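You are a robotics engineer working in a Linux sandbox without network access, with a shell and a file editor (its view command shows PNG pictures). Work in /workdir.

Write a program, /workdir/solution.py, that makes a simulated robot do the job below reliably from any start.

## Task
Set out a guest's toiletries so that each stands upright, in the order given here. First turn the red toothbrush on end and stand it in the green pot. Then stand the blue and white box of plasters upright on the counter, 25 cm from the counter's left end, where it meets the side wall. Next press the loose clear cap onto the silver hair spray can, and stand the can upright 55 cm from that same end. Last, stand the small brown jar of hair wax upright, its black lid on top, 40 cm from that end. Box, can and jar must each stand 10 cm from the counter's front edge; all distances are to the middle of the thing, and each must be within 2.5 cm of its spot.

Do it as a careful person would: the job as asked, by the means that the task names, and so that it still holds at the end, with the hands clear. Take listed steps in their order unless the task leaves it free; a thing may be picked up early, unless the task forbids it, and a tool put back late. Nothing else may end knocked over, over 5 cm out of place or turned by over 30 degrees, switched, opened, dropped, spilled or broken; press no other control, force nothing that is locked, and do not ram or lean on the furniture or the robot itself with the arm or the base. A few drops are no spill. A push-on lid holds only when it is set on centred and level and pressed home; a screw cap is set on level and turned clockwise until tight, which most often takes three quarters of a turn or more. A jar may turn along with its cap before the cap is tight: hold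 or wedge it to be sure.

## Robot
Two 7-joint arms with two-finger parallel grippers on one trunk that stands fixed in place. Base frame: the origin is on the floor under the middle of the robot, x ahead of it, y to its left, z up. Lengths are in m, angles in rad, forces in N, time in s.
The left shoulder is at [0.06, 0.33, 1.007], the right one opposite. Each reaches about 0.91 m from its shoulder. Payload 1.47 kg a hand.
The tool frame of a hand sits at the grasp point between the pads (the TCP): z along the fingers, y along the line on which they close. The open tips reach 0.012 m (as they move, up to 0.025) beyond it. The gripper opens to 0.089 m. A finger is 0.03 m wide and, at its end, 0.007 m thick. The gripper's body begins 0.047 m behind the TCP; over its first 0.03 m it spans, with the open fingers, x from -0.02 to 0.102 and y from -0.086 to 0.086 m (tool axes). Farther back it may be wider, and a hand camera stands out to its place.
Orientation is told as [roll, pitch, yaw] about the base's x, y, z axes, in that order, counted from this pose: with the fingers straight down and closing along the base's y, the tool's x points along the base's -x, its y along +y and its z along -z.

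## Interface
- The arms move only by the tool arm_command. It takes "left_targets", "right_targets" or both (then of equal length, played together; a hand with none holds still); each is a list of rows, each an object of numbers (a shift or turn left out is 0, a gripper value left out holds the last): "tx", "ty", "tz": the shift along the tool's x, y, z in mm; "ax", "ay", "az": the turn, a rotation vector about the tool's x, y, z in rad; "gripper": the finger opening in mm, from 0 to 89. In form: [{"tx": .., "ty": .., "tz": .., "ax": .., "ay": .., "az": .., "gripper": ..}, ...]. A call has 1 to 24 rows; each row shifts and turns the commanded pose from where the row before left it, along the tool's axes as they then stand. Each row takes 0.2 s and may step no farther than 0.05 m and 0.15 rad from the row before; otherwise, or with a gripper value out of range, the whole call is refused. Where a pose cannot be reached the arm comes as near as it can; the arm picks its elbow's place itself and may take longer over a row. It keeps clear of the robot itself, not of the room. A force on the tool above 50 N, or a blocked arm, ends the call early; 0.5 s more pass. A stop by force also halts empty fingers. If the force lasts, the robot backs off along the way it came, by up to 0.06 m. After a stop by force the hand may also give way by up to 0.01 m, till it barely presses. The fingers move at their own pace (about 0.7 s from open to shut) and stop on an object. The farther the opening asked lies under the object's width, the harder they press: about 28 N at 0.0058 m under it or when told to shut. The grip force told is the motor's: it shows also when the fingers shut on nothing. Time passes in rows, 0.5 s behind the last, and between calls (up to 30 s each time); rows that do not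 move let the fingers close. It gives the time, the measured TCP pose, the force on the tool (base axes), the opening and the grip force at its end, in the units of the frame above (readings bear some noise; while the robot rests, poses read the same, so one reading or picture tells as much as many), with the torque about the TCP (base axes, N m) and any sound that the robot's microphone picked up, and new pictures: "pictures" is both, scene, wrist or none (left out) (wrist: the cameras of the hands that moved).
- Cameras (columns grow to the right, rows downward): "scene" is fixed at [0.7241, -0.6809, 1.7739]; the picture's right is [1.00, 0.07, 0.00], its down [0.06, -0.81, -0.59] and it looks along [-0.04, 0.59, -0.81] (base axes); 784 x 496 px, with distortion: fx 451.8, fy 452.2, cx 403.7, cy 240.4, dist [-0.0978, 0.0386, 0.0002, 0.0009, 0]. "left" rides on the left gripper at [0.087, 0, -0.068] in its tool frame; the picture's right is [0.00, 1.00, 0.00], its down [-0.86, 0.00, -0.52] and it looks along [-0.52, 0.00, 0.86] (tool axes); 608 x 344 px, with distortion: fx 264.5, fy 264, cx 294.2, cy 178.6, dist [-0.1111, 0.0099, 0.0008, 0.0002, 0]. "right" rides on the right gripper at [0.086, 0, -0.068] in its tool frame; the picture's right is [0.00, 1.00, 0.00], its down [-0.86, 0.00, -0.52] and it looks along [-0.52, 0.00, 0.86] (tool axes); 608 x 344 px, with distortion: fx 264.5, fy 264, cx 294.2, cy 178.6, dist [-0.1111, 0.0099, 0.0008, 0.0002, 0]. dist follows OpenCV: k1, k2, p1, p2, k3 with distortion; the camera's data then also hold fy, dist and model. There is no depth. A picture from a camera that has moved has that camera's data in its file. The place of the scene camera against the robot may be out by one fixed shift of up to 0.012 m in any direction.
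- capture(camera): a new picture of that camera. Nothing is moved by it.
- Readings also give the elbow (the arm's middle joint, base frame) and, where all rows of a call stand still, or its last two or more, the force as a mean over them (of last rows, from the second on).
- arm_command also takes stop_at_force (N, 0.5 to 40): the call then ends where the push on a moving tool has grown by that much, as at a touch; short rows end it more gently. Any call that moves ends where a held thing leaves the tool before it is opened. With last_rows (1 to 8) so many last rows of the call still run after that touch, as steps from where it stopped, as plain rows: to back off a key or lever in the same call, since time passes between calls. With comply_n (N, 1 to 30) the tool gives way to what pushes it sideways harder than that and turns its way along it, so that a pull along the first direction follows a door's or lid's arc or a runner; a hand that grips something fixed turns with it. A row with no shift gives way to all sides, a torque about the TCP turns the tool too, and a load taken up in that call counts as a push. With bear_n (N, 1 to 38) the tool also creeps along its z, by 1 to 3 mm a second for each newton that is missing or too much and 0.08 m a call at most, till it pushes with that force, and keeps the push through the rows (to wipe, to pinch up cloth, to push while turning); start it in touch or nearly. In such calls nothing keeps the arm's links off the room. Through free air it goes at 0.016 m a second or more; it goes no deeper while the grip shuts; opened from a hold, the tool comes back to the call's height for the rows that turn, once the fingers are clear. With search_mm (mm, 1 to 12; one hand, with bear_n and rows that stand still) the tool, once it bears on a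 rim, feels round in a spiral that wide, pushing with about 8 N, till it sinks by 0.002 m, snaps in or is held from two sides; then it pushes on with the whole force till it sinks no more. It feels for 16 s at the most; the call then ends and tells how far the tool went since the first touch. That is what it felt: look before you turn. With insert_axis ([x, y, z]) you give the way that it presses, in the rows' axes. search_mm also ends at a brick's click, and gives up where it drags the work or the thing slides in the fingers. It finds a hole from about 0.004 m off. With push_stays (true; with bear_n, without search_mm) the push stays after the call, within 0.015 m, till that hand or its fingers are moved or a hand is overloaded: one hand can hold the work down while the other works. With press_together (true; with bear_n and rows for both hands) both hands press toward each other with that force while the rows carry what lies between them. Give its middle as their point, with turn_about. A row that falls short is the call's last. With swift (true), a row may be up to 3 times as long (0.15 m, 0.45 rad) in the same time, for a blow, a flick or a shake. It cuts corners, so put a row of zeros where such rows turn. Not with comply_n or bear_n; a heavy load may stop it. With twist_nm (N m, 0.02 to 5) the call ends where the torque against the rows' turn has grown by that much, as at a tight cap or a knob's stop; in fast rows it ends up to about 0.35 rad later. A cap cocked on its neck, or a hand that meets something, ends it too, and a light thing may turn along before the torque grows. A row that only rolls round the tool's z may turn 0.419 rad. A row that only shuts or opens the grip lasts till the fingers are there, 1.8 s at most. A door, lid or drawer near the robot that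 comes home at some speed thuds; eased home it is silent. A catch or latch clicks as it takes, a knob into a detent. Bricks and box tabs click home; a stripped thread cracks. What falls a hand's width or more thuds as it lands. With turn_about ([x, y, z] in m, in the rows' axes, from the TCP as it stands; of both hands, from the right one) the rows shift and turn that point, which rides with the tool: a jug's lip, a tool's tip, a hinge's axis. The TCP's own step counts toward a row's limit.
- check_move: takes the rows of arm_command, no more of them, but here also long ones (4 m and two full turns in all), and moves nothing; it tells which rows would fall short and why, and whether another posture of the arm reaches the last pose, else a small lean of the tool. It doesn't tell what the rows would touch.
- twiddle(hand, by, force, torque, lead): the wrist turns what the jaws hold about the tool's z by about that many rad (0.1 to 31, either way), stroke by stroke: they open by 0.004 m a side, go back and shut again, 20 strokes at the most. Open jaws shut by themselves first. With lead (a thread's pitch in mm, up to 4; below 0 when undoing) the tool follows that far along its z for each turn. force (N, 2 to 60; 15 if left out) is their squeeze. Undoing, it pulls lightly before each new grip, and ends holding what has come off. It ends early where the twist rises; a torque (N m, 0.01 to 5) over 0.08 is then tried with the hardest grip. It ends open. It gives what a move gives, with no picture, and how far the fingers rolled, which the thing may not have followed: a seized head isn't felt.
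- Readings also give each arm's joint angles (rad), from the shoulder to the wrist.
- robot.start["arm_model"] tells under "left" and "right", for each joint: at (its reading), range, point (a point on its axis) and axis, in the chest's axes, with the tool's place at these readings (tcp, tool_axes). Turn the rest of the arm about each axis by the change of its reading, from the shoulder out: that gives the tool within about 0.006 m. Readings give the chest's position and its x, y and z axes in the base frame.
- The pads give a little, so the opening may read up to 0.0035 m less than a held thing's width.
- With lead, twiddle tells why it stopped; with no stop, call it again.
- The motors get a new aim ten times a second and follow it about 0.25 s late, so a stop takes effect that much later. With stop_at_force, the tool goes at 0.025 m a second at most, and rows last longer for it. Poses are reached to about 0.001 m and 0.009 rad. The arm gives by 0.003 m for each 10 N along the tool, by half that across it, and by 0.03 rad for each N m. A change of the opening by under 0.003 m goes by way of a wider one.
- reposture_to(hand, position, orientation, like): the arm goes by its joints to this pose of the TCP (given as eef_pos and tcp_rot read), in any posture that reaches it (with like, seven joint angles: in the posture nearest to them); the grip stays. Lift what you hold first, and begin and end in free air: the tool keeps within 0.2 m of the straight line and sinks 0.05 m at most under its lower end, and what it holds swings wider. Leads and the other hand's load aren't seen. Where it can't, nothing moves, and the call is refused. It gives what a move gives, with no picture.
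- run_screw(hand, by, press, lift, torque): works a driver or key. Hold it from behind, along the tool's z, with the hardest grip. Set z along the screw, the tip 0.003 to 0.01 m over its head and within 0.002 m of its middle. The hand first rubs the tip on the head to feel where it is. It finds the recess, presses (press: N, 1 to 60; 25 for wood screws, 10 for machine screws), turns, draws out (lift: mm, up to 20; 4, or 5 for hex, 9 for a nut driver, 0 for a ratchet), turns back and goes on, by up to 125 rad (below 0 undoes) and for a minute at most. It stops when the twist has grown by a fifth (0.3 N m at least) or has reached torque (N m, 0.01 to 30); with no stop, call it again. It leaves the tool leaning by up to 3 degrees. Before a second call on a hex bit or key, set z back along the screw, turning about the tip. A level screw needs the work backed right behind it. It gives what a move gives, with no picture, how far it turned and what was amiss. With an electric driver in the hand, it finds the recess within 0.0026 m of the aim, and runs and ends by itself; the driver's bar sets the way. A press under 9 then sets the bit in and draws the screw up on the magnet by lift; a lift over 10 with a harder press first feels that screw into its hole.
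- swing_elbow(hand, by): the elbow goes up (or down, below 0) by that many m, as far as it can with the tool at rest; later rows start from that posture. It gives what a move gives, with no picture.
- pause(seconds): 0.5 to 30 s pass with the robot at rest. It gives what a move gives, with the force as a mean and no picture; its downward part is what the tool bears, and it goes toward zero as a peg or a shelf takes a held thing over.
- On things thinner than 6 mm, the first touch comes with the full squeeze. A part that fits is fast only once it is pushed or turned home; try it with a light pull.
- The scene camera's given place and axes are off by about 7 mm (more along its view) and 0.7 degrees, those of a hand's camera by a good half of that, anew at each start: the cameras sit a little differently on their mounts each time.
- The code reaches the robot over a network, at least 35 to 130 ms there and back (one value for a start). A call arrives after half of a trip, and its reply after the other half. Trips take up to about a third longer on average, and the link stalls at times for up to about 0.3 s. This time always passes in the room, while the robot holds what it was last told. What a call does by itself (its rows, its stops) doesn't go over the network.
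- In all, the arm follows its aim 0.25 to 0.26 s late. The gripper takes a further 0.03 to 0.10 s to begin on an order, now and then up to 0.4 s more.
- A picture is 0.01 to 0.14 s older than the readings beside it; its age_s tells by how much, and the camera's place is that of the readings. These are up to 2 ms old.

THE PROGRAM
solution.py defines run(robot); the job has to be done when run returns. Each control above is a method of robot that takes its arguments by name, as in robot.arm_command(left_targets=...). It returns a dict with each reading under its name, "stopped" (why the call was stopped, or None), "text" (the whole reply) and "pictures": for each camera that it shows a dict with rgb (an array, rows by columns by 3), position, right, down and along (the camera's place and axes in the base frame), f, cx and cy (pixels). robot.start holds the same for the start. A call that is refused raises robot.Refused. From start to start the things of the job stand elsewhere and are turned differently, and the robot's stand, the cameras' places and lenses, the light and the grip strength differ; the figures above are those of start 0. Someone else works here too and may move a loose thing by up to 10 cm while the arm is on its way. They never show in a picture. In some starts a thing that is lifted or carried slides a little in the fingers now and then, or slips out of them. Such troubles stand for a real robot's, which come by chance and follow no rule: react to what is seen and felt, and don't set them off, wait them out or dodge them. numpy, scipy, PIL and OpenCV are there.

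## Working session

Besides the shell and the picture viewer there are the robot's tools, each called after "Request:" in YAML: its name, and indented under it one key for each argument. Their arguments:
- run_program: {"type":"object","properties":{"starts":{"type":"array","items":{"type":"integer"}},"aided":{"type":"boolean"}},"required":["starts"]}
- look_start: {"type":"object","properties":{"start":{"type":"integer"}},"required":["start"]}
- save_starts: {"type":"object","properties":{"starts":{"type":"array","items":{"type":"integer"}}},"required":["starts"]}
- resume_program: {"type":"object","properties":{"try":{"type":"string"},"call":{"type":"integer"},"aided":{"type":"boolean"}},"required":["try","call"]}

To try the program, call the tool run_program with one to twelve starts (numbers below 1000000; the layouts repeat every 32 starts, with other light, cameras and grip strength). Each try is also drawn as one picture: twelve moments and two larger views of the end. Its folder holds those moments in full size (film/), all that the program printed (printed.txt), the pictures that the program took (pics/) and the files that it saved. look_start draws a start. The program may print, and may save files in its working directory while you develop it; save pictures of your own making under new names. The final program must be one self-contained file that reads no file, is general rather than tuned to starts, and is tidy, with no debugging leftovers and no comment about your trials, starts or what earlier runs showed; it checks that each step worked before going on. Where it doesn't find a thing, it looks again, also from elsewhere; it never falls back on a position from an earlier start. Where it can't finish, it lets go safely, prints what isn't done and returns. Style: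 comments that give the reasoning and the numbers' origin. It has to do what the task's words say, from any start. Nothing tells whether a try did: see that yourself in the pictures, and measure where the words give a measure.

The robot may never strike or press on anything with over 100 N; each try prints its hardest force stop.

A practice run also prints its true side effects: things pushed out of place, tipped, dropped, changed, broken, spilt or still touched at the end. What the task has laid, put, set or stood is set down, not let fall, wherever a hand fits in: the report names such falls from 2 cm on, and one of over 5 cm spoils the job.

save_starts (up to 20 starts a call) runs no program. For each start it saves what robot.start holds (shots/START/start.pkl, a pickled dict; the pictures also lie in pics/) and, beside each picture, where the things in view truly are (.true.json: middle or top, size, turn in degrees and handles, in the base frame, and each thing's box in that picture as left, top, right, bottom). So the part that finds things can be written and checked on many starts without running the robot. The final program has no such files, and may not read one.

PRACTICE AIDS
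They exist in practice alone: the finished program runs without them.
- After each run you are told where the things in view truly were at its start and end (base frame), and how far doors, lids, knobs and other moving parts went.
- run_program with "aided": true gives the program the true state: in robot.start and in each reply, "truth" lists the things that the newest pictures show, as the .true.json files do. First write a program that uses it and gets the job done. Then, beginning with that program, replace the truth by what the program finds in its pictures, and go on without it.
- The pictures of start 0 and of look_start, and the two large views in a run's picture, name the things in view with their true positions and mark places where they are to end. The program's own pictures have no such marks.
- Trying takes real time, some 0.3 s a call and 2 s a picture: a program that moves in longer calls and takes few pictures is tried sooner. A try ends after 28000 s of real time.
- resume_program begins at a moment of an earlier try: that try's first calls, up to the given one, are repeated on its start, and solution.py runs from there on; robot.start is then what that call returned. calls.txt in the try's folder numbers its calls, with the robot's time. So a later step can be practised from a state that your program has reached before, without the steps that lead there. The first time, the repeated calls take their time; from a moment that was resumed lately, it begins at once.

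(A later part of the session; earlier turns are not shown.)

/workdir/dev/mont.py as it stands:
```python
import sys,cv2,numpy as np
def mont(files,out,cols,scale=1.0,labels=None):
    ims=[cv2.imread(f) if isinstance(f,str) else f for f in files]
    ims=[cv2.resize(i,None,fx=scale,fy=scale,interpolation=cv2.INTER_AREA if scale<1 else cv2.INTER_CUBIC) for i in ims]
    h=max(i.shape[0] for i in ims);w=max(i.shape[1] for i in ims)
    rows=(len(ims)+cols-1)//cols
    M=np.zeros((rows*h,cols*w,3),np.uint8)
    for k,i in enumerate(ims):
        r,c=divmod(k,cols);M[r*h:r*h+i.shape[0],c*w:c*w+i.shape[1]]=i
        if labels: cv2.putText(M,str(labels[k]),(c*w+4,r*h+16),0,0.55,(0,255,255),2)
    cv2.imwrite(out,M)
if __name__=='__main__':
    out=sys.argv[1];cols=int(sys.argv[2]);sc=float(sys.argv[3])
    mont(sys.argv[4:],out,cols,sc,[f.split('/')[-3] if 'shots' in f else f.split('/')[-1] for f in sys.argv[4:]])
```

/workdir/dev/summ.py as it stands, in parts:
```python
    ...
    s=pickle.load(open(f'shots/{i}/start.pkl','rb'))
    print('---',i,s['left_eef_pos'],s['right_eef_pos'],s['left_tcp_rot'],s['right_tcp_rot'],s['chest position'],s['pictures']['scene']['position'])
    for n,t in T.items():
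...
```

Request:
run_program:
  starts: [4]
  aided: true

```text
start 4: the program ran to its end; ended at 72 s after 55 calls; force stops 0; side effects: hair spray/cap is still touched; picture: runs/005_start4/film.png
truly, at the start (base frame, m): toothbrush middle [0.574, -0.319, 0.824], turned 39.0 degrees; toothbrush pot top [0.535, -0.159, 0.822], turned 32.0 degrees; box of plasters middle [0.411, 0.365, 0.868], turned -40.0 degrees; short counter top [0.765, 0.27, 0.816], turned -90.0 degrees; hair spray can middle [0.493, 0.071, 0.91], turned -133.0 degrees; hair wax tin middle [0.58, 0.18, 0.85], turned -90.0 degrees; spray button middle [0.493, 0.071, 1.013], slid to -0.0 (shut 0.0, open 0.003); toothbrush pot middle [0.535, -0.159, 0.866], turned 32.0 degrees; wax tin lid middle [0.58, 0.18, 0.88], turned -90.0 degrees; hair spray cap middle [0.58, 0.28, 0.846], turned -90.0 degrees
truly, at the end (base frame, m): toothbrush middle [0.574, -0.319, 0.824], turned 39.0 degrees; toothbrush pot top [0.535, -0.159, 0.822], turned 32.0 degrees; box of plasters middle [0.411, 0.365, 0.868], turned -40.0 degrees; short counter top [0.765, 0.27, 0.816], turned -90.0 degrees; hair spray can middle [0.491, 0.071, 0.917], turned -133.0 degrees; hair wax tin middle [0.58, 0.18, 0.85], turned -90.0 degrees; hair spray cap middle [0.492, 0.071, 1.004], turned -81.0 degrees; spray button middle [0.492, 0.071, 1.02], slid to -0.0 (shut 0.0, open 0.003); wax tin lid middle [0.58, 0.18, 0.88], turned -90.0 degrees; toothbrush pot middle [0.535, -0.159, 0.866], turned 32.0 degrees; sponge middle [0.73, 0.07, 0.832]; nail brush middle [0.73, 0.18, 0.833], turned -5.0 degrees; top towel drawer middle [0.593, 0.294, 0.657], slid to 0.0 (shut 0.0, open 0.4); scrubbing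 brush middle [0.89, 0.123, 0.858], turned -85.0 degrees; face cloth middle [0.765, 0.378, 0.82]
truly, parts that move: spray button slides from 0 (shut) to 3 (open) mm: -0 at the start, -0 to -0 on the way, -0 at the end; top towel drawer slides from 0 (shut) to 400 (open) mm: 0 at the start, 0 to 0 on the way, 0 at the end; second towel drawer slides from 0 (shut) to 400 (open) mm: 0 at the start, 0 to 0 on the way, 0 at the end
.728, 0.091, -0.202, 1.667, 0.019, 1.388, 0.524] el [0.1247, 0.2898, 1.2951] t 48.8 None 1.42
   settle [0.  0.8 0. ]
   settle [0.1 0.8 0. ]
   settle [0.  0.8 0.1]
cap left 0.9 None
go left [0.494 0.071 1.   ] err mm [ 0.1 -0.1 13.6] ang None F [-0.9, 0.1, -0.3] gap 0.0508 q [0.723, 0.099, -0.194, 1.789, 0.021, 1.258, 0.522] el [0.1278, 0.285, 1.292] t 55.4 stopped in row 19 (left hand): the force on the tool changed by as much as was asked; the commanded pose now lies on the row's line, as far along as the tool got 3.68
["stopped in row 19 (left hand): the force on the tool changed by as much as was asked; the commanded pose now lies on the row's line, as far along as the tool got"]
  pause err [0. 0. 0.] [0. 0. 0.] F [-0.2, -0.3, 0.8] T [0.02, 0.06, 0.0] 56.4
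cap left 0.92 None
    hair spray cap [0.493, 0.071, 0.999] 1 [0.968, 1.029] None
    hair spray can [0.493, 0.071, 0.91] 0 [0.816, 1.004] None
    spray button [0.494, 0.071, 1.013] None None -0.0
8 [] [-1.32, 0.21, 6.74] [0.4948, 0.0711, 1.0132]
  pause err [0. 0. 0.] [0. 0. 0.] F [-2.3, 0.2, 7.5] T [-0.01, 0.17, 0.03] 60.1
cap left 0.89 None
    hair spray cap [0.494, 0.071, 0.998] 1 [0.968, 1.028] None
    hair spray can [0.494, 0.071, 0.91] 0 [0.816, 1.004] None
    spray button [0.494, 0.071, 1.013] None None -0.0
15 ['heard: snap'] [-1.8, 0.66, 13.32] [0.4957, 0.0705, 1.0118]
  pause err [0. 0. 0.] [0. 0. 0.] F [-2.2, 0.1, 15.0] T [0.06, 0.06, 0.0] 63.9
cap left 0.85 None
    hair spray cap [0.495, 0.071, 0.997] 1 [0.967, 1.027] None
    hair spray can [0.494, 0.071, 0.91] 1 [0.816, 1.004] None
    spray button [0.495, 0.07, 1.013] None None -0.0
25 [] [-1.33, 0.67, 16.0] [0.4967, 0.0708, 0.9885]
  pause err [0. 0. 0.] [0. 0. 0.] F [-2.4, 0.3, 18.6] T [0.13, 0.13, 0.01] 67.5
cap left 0.91 None
    hair spray cap [0.494, 0.071, 0.997] 0 [0.967, 1.027] None
    hair spray can [0.494, 0.071, 0.91] 0 [0.816, 1.004] None
    spray button [0.494, 0.071, 1.013] None None -0.0
go left [0.497 0.071 1.008] err mm [ -1.7   0.7 -13.4] ang None F [-0.8, -0.3, -2.3] gap 0.0508 q [0.712, 0.105, -0.185, 1.836, 0.023, 1.201, 0.52] el [0.1278, 0.2844, 1.2917] t 69.0 None 1.46
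  pause err [ -1.7   0.5 -13.3] [0.002 0.009 0.001] F [0.5, 1.0, -1.9] T [0.03, -0.01, 0.02] 71.5
[-0.09, -0.02, -1.84]
cap left 0.89 None
cap scene 2.87 None
    hair spray cap [0.492, 0.071, 1.004] 1 [0.973, 1.034] None
    hair spray can [0.491, 0.071, 0.917] 1 [0.822, 1.011] None
    spray button [0.492, 0.071, 1.02] None None -0.0
```

```bash
cd /workdir; d=$(ls -d runs/* | tail -1); grep -v '^cap ' $d/printed.txt | cut -c1-330;  python3 dev/mont.py dev/m1.png 3 1 $(ls $d/pics/*left.png | grep -v 000_)
```

```text
go right [ 0.45 -0.3   1.15] err mm [-0.4  0.4 -1.6] ang 0.0034 F [0.0, -0.5, -0.2] gap 0.0887 q [0.511, -0.278, -0.353, 1.785, -0.094, 1.62, -1.403] el [0.0413, -0.3637, 1.303] t 3.0 None 1.78
go right [ 0.45 -0.25  1.12] err mm [-0.3 -0.3  0.5] ang 0.0063 F [0.0, -0.7, -0.1] gap 0.0887 q [0.337, -0.255, -0.113, 1.864, -0.028, 1.534, 0.232] el [0.0405, -0.3436, 1.3039] t 6.1 None 1.92
go left [0.4 0.2 1.2] err mm [-2.   0.3 -1.2] ang 0.005 F [0.6, 0.1, -0.2] gap 0.0888 q [0.618, -0.304, -0.187, 1.67, -0.061, 1.768, -1.143] el [0.0341, 0.3599, 1.3027] t 9.1 None 2.1
go left [0.45 0.02 1.18] err mm [-0.3 -2.9  1.7] ang 0.0067 F [0.0, -0.2, 1.4] gap 0.0888 q [0.796, -0.29, -0.44, 2.114, 1.157, 1.103, -1.703] el [0.0486, 0.3736, 1.3017] t 11.4 None 1.3
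go left [0.45 0.02 1.2 ] err mm [-0.1  1.5 -0.1] ang 0.0026 F [-1.0, -0.4, 0.2] gap 0.0888 q [0.929, -0.175, -0.705, 2.33, 1.88, 1.524, -2.258] el [0.0803, 0.3606, 1.2985] t 13.1 None 1.33
go right [ 0.45 -0.25  1.12] err mm [-0.1 -0.7 -0.4] ang 0.0027 F [0.1, 0.0, 0.0] gap 0.0887 q [0.552, -0.269, -0.291, 1.869, -0.079, 1.532, -1.299] el [0.0426, -0.3593, 1.3039] t 16.1 None 1.52
go right [ 0.45 -0.25  1.12] err mm [0.4 0.2 0.4] ang 0.0057 F [-0.3, -0.2, 1.4] gap 0.0887 q [0.347, -0.253, -0.12, 1.862, -0.03, 1.534, 0.234] el [0.0379, -0.3441, 1.306] t 19.2 None 1.6
go right [ 0.45 -0.25  1.12] err mm [ 0.3 -0.9  0.9] ang 0.003 F [-0.7, -0.3, -0.3] gap 0.0887 q [0.154, -0.257, 0.038, 1.868, 0.014, 1.529, 1.759] el [0.0373, -0.3334, 1.3045] t 22.1 None 1.93
grip right 45 0.0452 0.1 [0.9, 0.3, 0.1] 23.4 None
grip right 10 0.01 0.1 [0.2, 0.0, 0.8] 24.7 None
go right [ 0.35 -0.45  1.2 ] err mm [ 0.1  2.2 -0.6] ang 0.0085 F [0.0, 0.3, -0.4] gap 0.01 q [0.372, -0.538, -0.466, 1.785, -0.236, 1.834, -0.105] el [-0.0339, -0.3958, 1.2835] t 27.8 None 2.18
go left [0.45 0.15 1.2 ] err mm [ 1.1  0.9 -0.7] ang 0.0066 F [-0.6, 0.0, 0.7] gap 0.0888 q [0.681, -0.063, -0.234, 1.433, -0.019, 1.773, -1.131] el [0.0939, 0.3169, 1.3041] t 31.2 None 2.43
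go left [0.58 0.28 0.93] err mm [ 1.8  1.2 -0.5] ang 0.0045 F [1.4, -0.2, 0.8] gap 0.0888 q [0.52, 0.237, -0.463, 1.883, 0.119, 1.049, 0.01] el [0.1698, 0.2939, 1.2826] t 34.4 None 2.4
   settle [ 1.8  1.1 -0.6]
   settle [ 1.7  1.  -0.5]
   settle [ 1.7  1.  -0.6]
go left [0.58  0.28  0.865] err mm [ 1.6  0.7 -0.6] ang None F [0.0, -0.4, 0.8] gap 0.0888 q [0.496, 0.326, -0.431, 1.965, 0.173, 0.888, -0.026] el [0.1933, 0.2834, 1.2689] t 38.0 None 1.15
   settle [ 0.8  0.7 -0.1]
   settle [0.9 0.7 0. ]
   settle [0.9 0.7 0. ]
grip left 40 0.0515 22.0 [0.1, 0.4, 0.4] 41.5 None
go left [0.58 0.28 1.1 ] err mm [ 2.9 -0.2  2.1] ang None F [0.5, 0.0, -0.7] gap 0.0511 q [0.471, 0.197, -0.436, 1.429, 0.082, 1.536, 0.038] el [0.166, 0.3016, 1.2852] t 43.2 None 1.74
    hair spray cap [0.582, 0.28, 1.086] 1 [1.055, 1.116] None
[-0.0009  0.0002 -0.0161]
go left [0.494 0.071 1.09 ] err mm [ 1.7  2.3 -1.9] ang None F [-0.4, 0.1, 0.5] gap 0.0508 q [0.728, 0.103, -0.209, 1.573, 0.021, 1.471, 0.518] el [0.1295, 0.285, 1.2932] t 45.1 None 1.6
   settle [ 1.6  2.5 -1.8]
   settle [ 1.7  2.5 -1.8]
   settle [ 1.7  2.5 -1.8]
go left [0.494 0.071 1.06 ] err mm [0.  0.8 0.2] ang None F [-0.3, -0.1, -0.1] gap 0.0508 q [0.728, 0.091, -0.202, 1.667, 0.019, 1.388, 0.524] el [0.1247, 0.2898, 1.2951] t 48.8 None 1.42
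   settle [0.  0.8 0. ]
   settle [0.1 0.8 0. ]
   settle [0.  0.8 0.1]
go left [0.494 0.071 1.   ] err mm [ 0.1 -0.1 13.6] ang None F [-0.9, 0.1, -0.3] gap 0.0508 q [0.723, 0.099, -0.194, 1.789, 0.021, 1.258, 0.522] el [0.1278, 0.285, 1.292] t 55.4 stopped in row 19 (left hand): the force on the tool changed by as much as was asked; the commanded pose now lies on the row's line, as far along as the
["stopped in row 19 (left hand): the force on the tool changed by as much as was asked; the commanded pose now lies on the row's line, as far along as the tool got"]
  pause err [0. 0. 0.] [0. 0. 0.] F [-0.2, -0.3, 0.8] T [0.02, 0.06, 0.0] 56.4
    hair spray cap [0.493, 0.071, 0.999] 1 [0.968, 1.029] None
    hair spray can [0.493, 0.071, 0.91] 0 [0.816, 1.004] None
    spray button [0.494, 0.071, 1.013] None None -0.0
8 [] [-1.32, 0.21, 6.74] [0.4948, 0.0711, 1.0132]
  pause err [0. 0. 0.] [0. 0. 0.] F [-2.3, 0.2, 7.5] T [-0.01, 0.17, 0.03] 60.1
    hair spray cap [0.494, 0.071, 0.998] 1 [0.968, 1.028] None
    hair spray can [0.494, 0.071, 0.91] 0 [0.816, 1.004] None
    spray button [0.494, 0.071, 1.013] None None -0.0
15 ['heard: snap'] [-1.8, 0.66, 13.32] [0.4957, 0.0705, 1.0118]
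  pause err [0. 0. 0.] [0. 0. 0.] F [-2.2, 0.1, 15.0] T [0.06, 0.06, 0.0] 63.9
    hair spray cap [0.495, 0.071, 0.997] 1 [0.967, 1.027] None
    hair spray can [0.494, 0.071, 0.91] 1 [0.816, 1.004] None
    spray button [0.495, 0.07, 1.013] None None -0.0
25 [] [-1.33, 0.67, 16.0] [0.4967, 0.0708, 0.9885]
  pause err [0. 0. 0.] [0. 0. 0.] F [-2.4, 0.3, 18.6] T [0.13, 0.13, 0.01] 67.5
    hair spray cap [0.494, 0.071, 0.997] 0 [0.967, 1.027] None
    hair spray can [0.494, 0.071, 0.91] 0 [0.816, 1.004] None
    spray button [0.494, 0.071, 1.013] None None -0.0
go left [0.497 0.071 1.008] err mm [ -1.7   0.7 -13.4] ang None F [-0.8, -0.3, -2.3] gap 0.0508 q [0.712, 0.105, -0.185, 1.836, 0.023, 1.201, 0.52] el [0.1278, 0.2844, 1.2917] t 69.0 None 1.46
  pause err [ -1.7   0.5 -13.3] [0.002 0.009 0.001] F [0.5, 1.0, -1.9] T [0.03, -0.01, 0.02] 71.5
[-0.09, -0.02, -1.84]
    hair spray cap [0.492, 0.071, 1.004] 1 [0.973, 1.034] None
    hair spray can [0.491, 0.071, 0.917] 1 [0.822, 1.011] None
    spray button [0.492, 0.071, 1.02] None None -0.0
```

View /workdir/dev/m1.png

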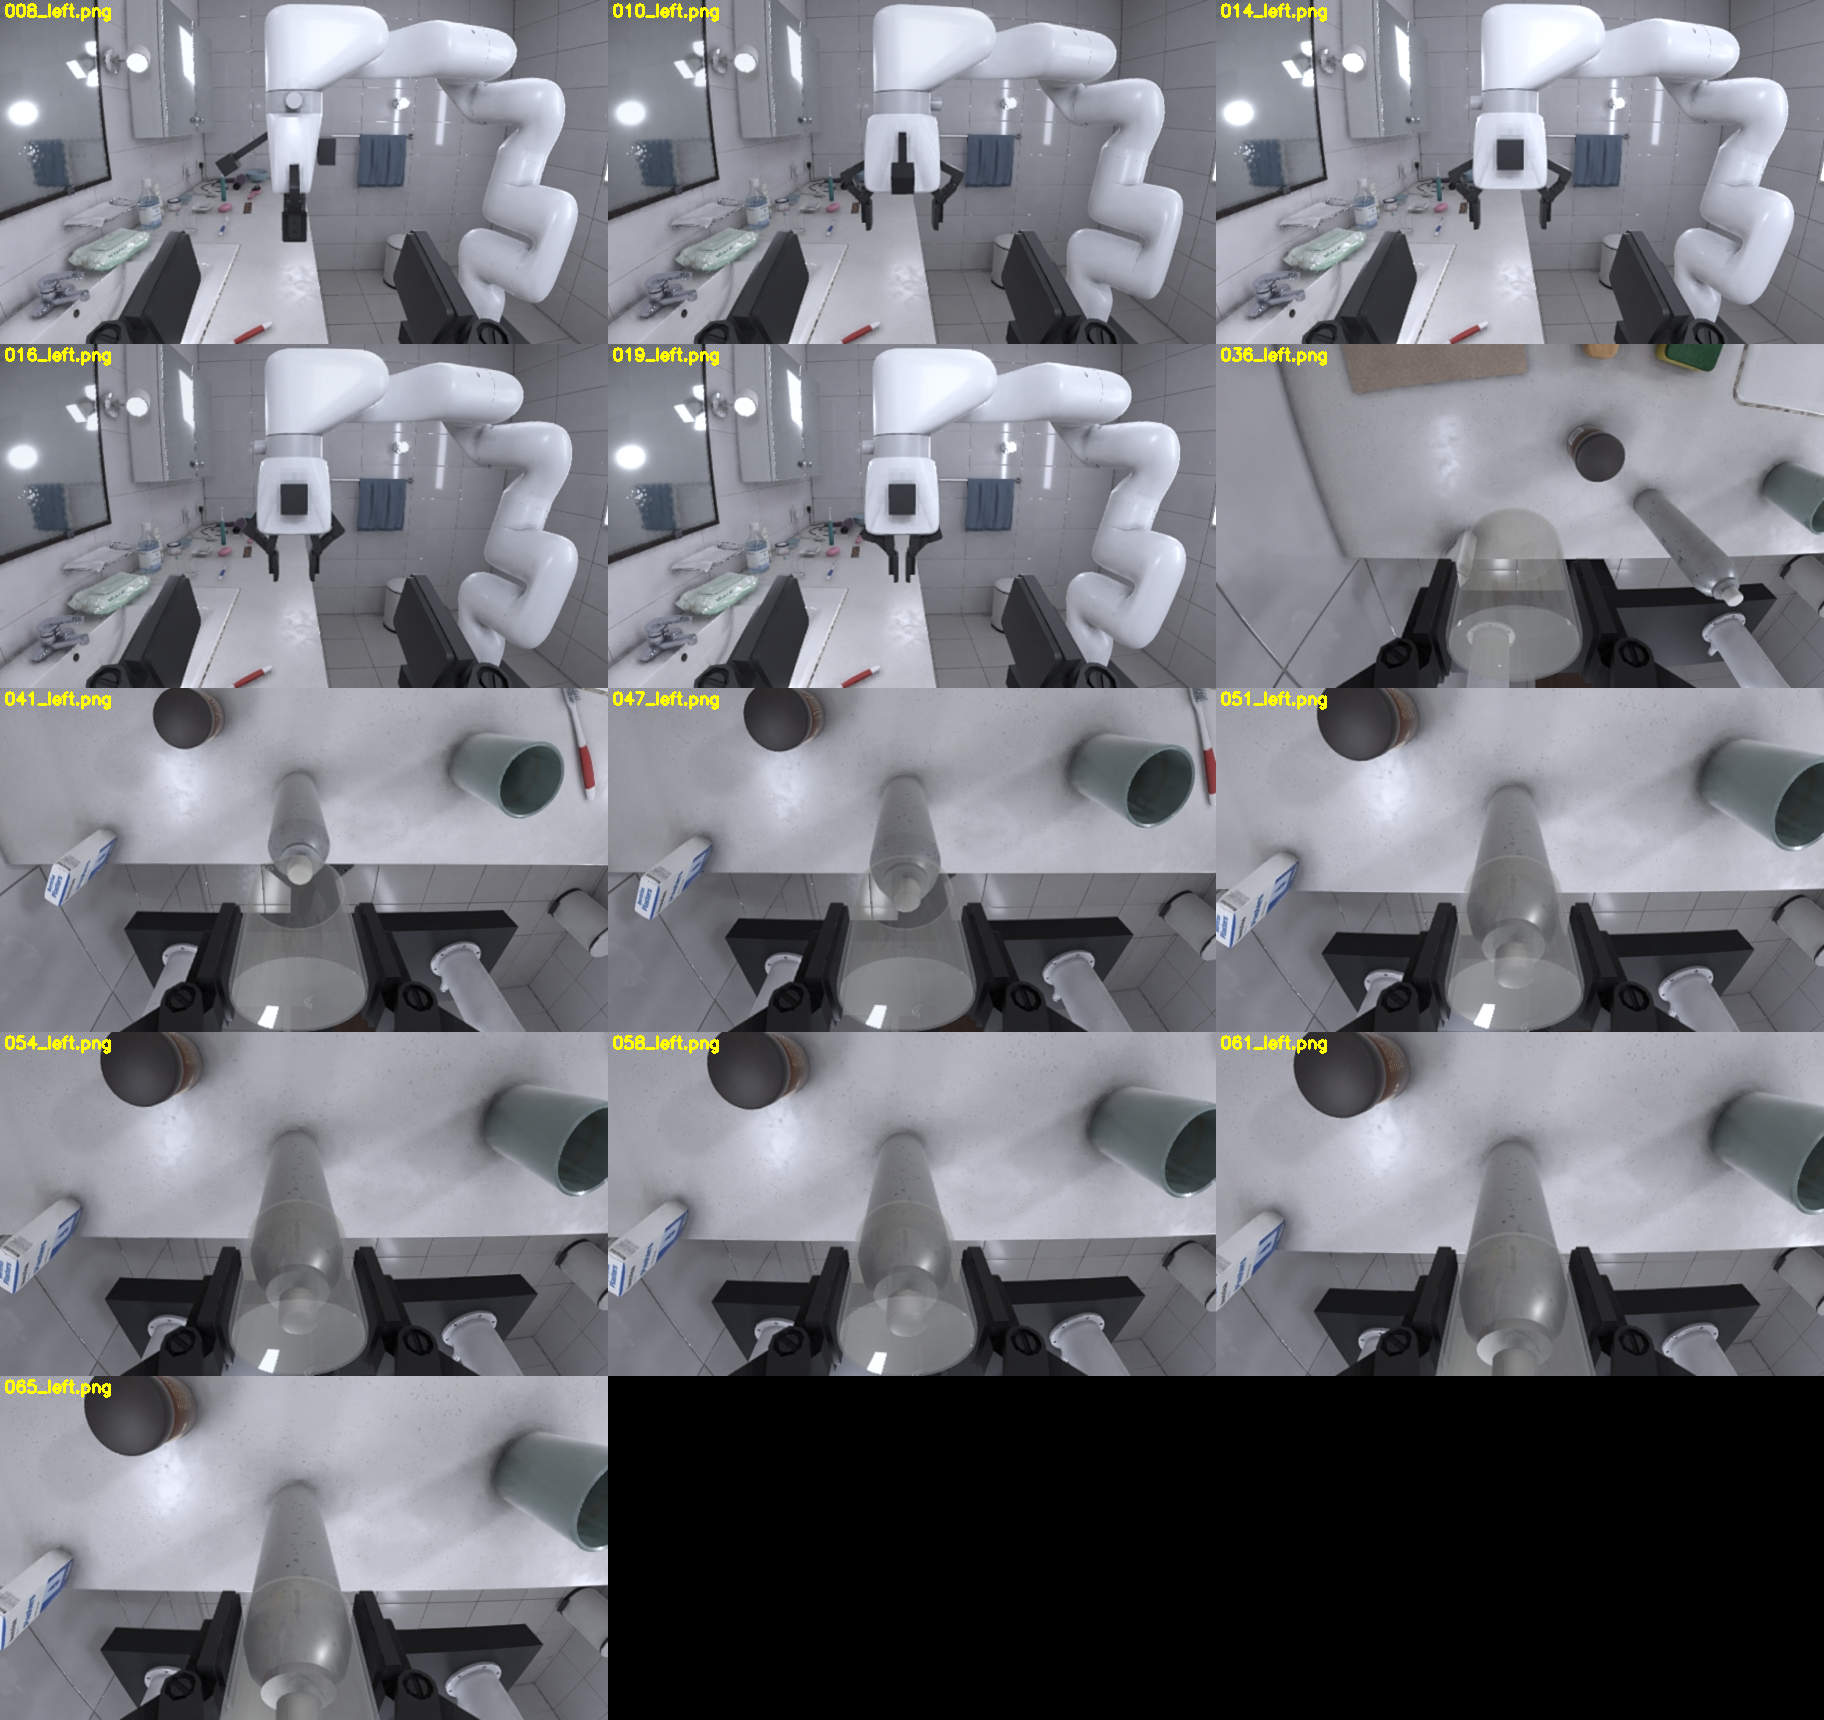

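```bash
cd /workdir; cat > dev/geo.py <<'E'
import cv2,json,numpy as np
def load(f):
    j=json.load(open(f.replace('.png','.json'))); return cv2.imread(f),j
def proj(j,P):
    R=np.array([j['right'],j['down'],j['along']]); X=(P-np.array(j['position']))@R.T
    x=X[...,:2]/X[...,2:]; r2=(x**2).sum(-1); k1,k2,p1,p2,k3=j['dist']
    f=1+k1*r2+k2*r2**2
    u=x[...,0]*f+2*p1*x[...,0]*x[...,1]+p2*(r2+2*x[...,0]**2); v=x[...,1]*f+p1*(r2+2*x[...,1]**2)+2*p2*x[...,0]*x[...,1]
    return np.stack([u*j['f']+j['cx'],v*j['fy']+j['cy']],-1)
if __name__=='__main__':
    out=[]
    for n in ['008','010','016','019']:
        im,j=load(f'runs/005_start4/pics/{n}_left.png')
        S=3000
        xs=np.arange(0.12,-0.12,-1/S); zs=np.arange(0.31,-0.04,-1/S)
        X,Z=np.meshgrid(xs,zs); P=np.stack([0.45+X,0*X-0.25,1.12+Z],-1)
        uv=proj(j,P).astype(np.float32); o=cv2.remap(im,uv[...,0],uv[...,1],cv2.INTER_CUBIC)
        for x in range(-12,13,2):
            c=int((0.12-x/100)*S); cv2.line(o,(c,0),(c,o.shape[0]),(0,0,255) if x==0 else (0,200,0),1); cv2.putText(o,str(x),(c,12),0,.45,(0,0,255))
        for z in range(-4,31,2):
            c=int((0.31-z/100)*S); cv2.line(o,(0,c),(o.shape[1],c),(0,0,255) if z==0 else (0,200,0),1); cv2.putText(o,str(z),(0,c),0,.45,(0,0,255))
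        out.append(o)
    cv2.imwrite('dev/m1.png',np.hstack(out[:3]))
E
python3 dev/geo.py
```

```text
(no output)
```

View /workdir/dev/m1.png

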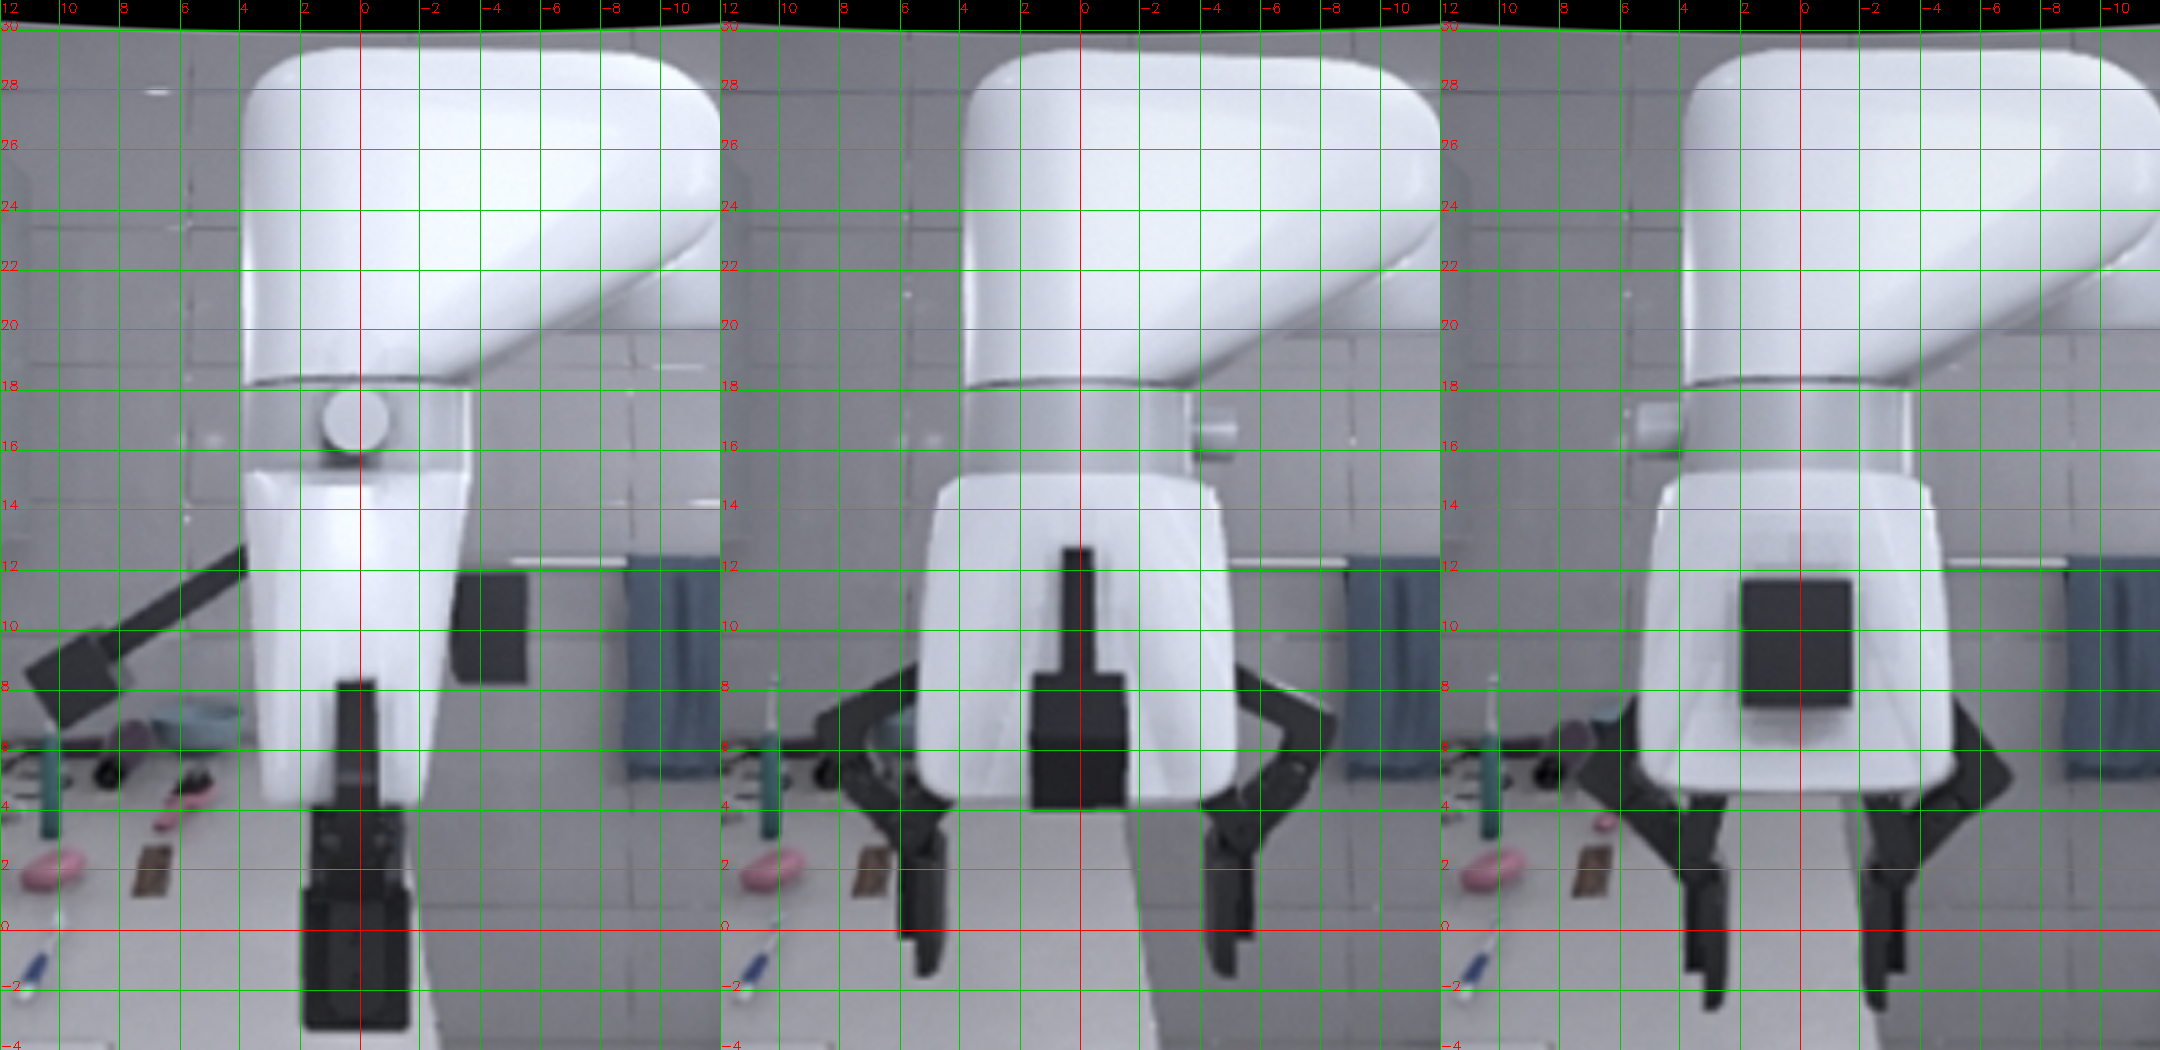

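```bash
cd /workdir; cat > dev/chan.py <<'E'
import cv2,numpy as np,sys
from mont import mont
out=[]
for f in sys.argv[1:]:
    im=cv2.imread(f).astype(np.float32)
    L=np.log(cv2.GaussianBlur(im,(0,0),1.0)+8)
    b,g,r=L[...,0],L[...,1],L[...,2]
    yb=(r+g)/2-b; rg=r-g
    yb-=np.median(yb); rg-=np.median(rg)
    out.append(im.astype(np.uint8))
    c=np.stack([128-yb*900,128-rg*700+yb*450,128+rg*700+yb*450],-1)
    out.append(np.clip(c,0,255).astype(np.uint8))
    l=L.mean(-1); gm=np.hypot(cv2.Sobel(l,-1,1,0)/8,cv2.Sobel(l,-1,0,1)/8)
    out.append(cv2.cvtColor(np.clip(gm*6000,0,255).astype(np.uint8),cv2.COLOR_GRAY2BGR))
mont(out,'dev/m1.png',3)
E
python3 dev/chan.py runs/003_start0/pics/002_left.png runs/003_start0/pics/004_left.png shots/5/pics/000_left.png shots/7/pics/000_left.png shots/4/pics/000_left.png
```

```text
(no output)
```

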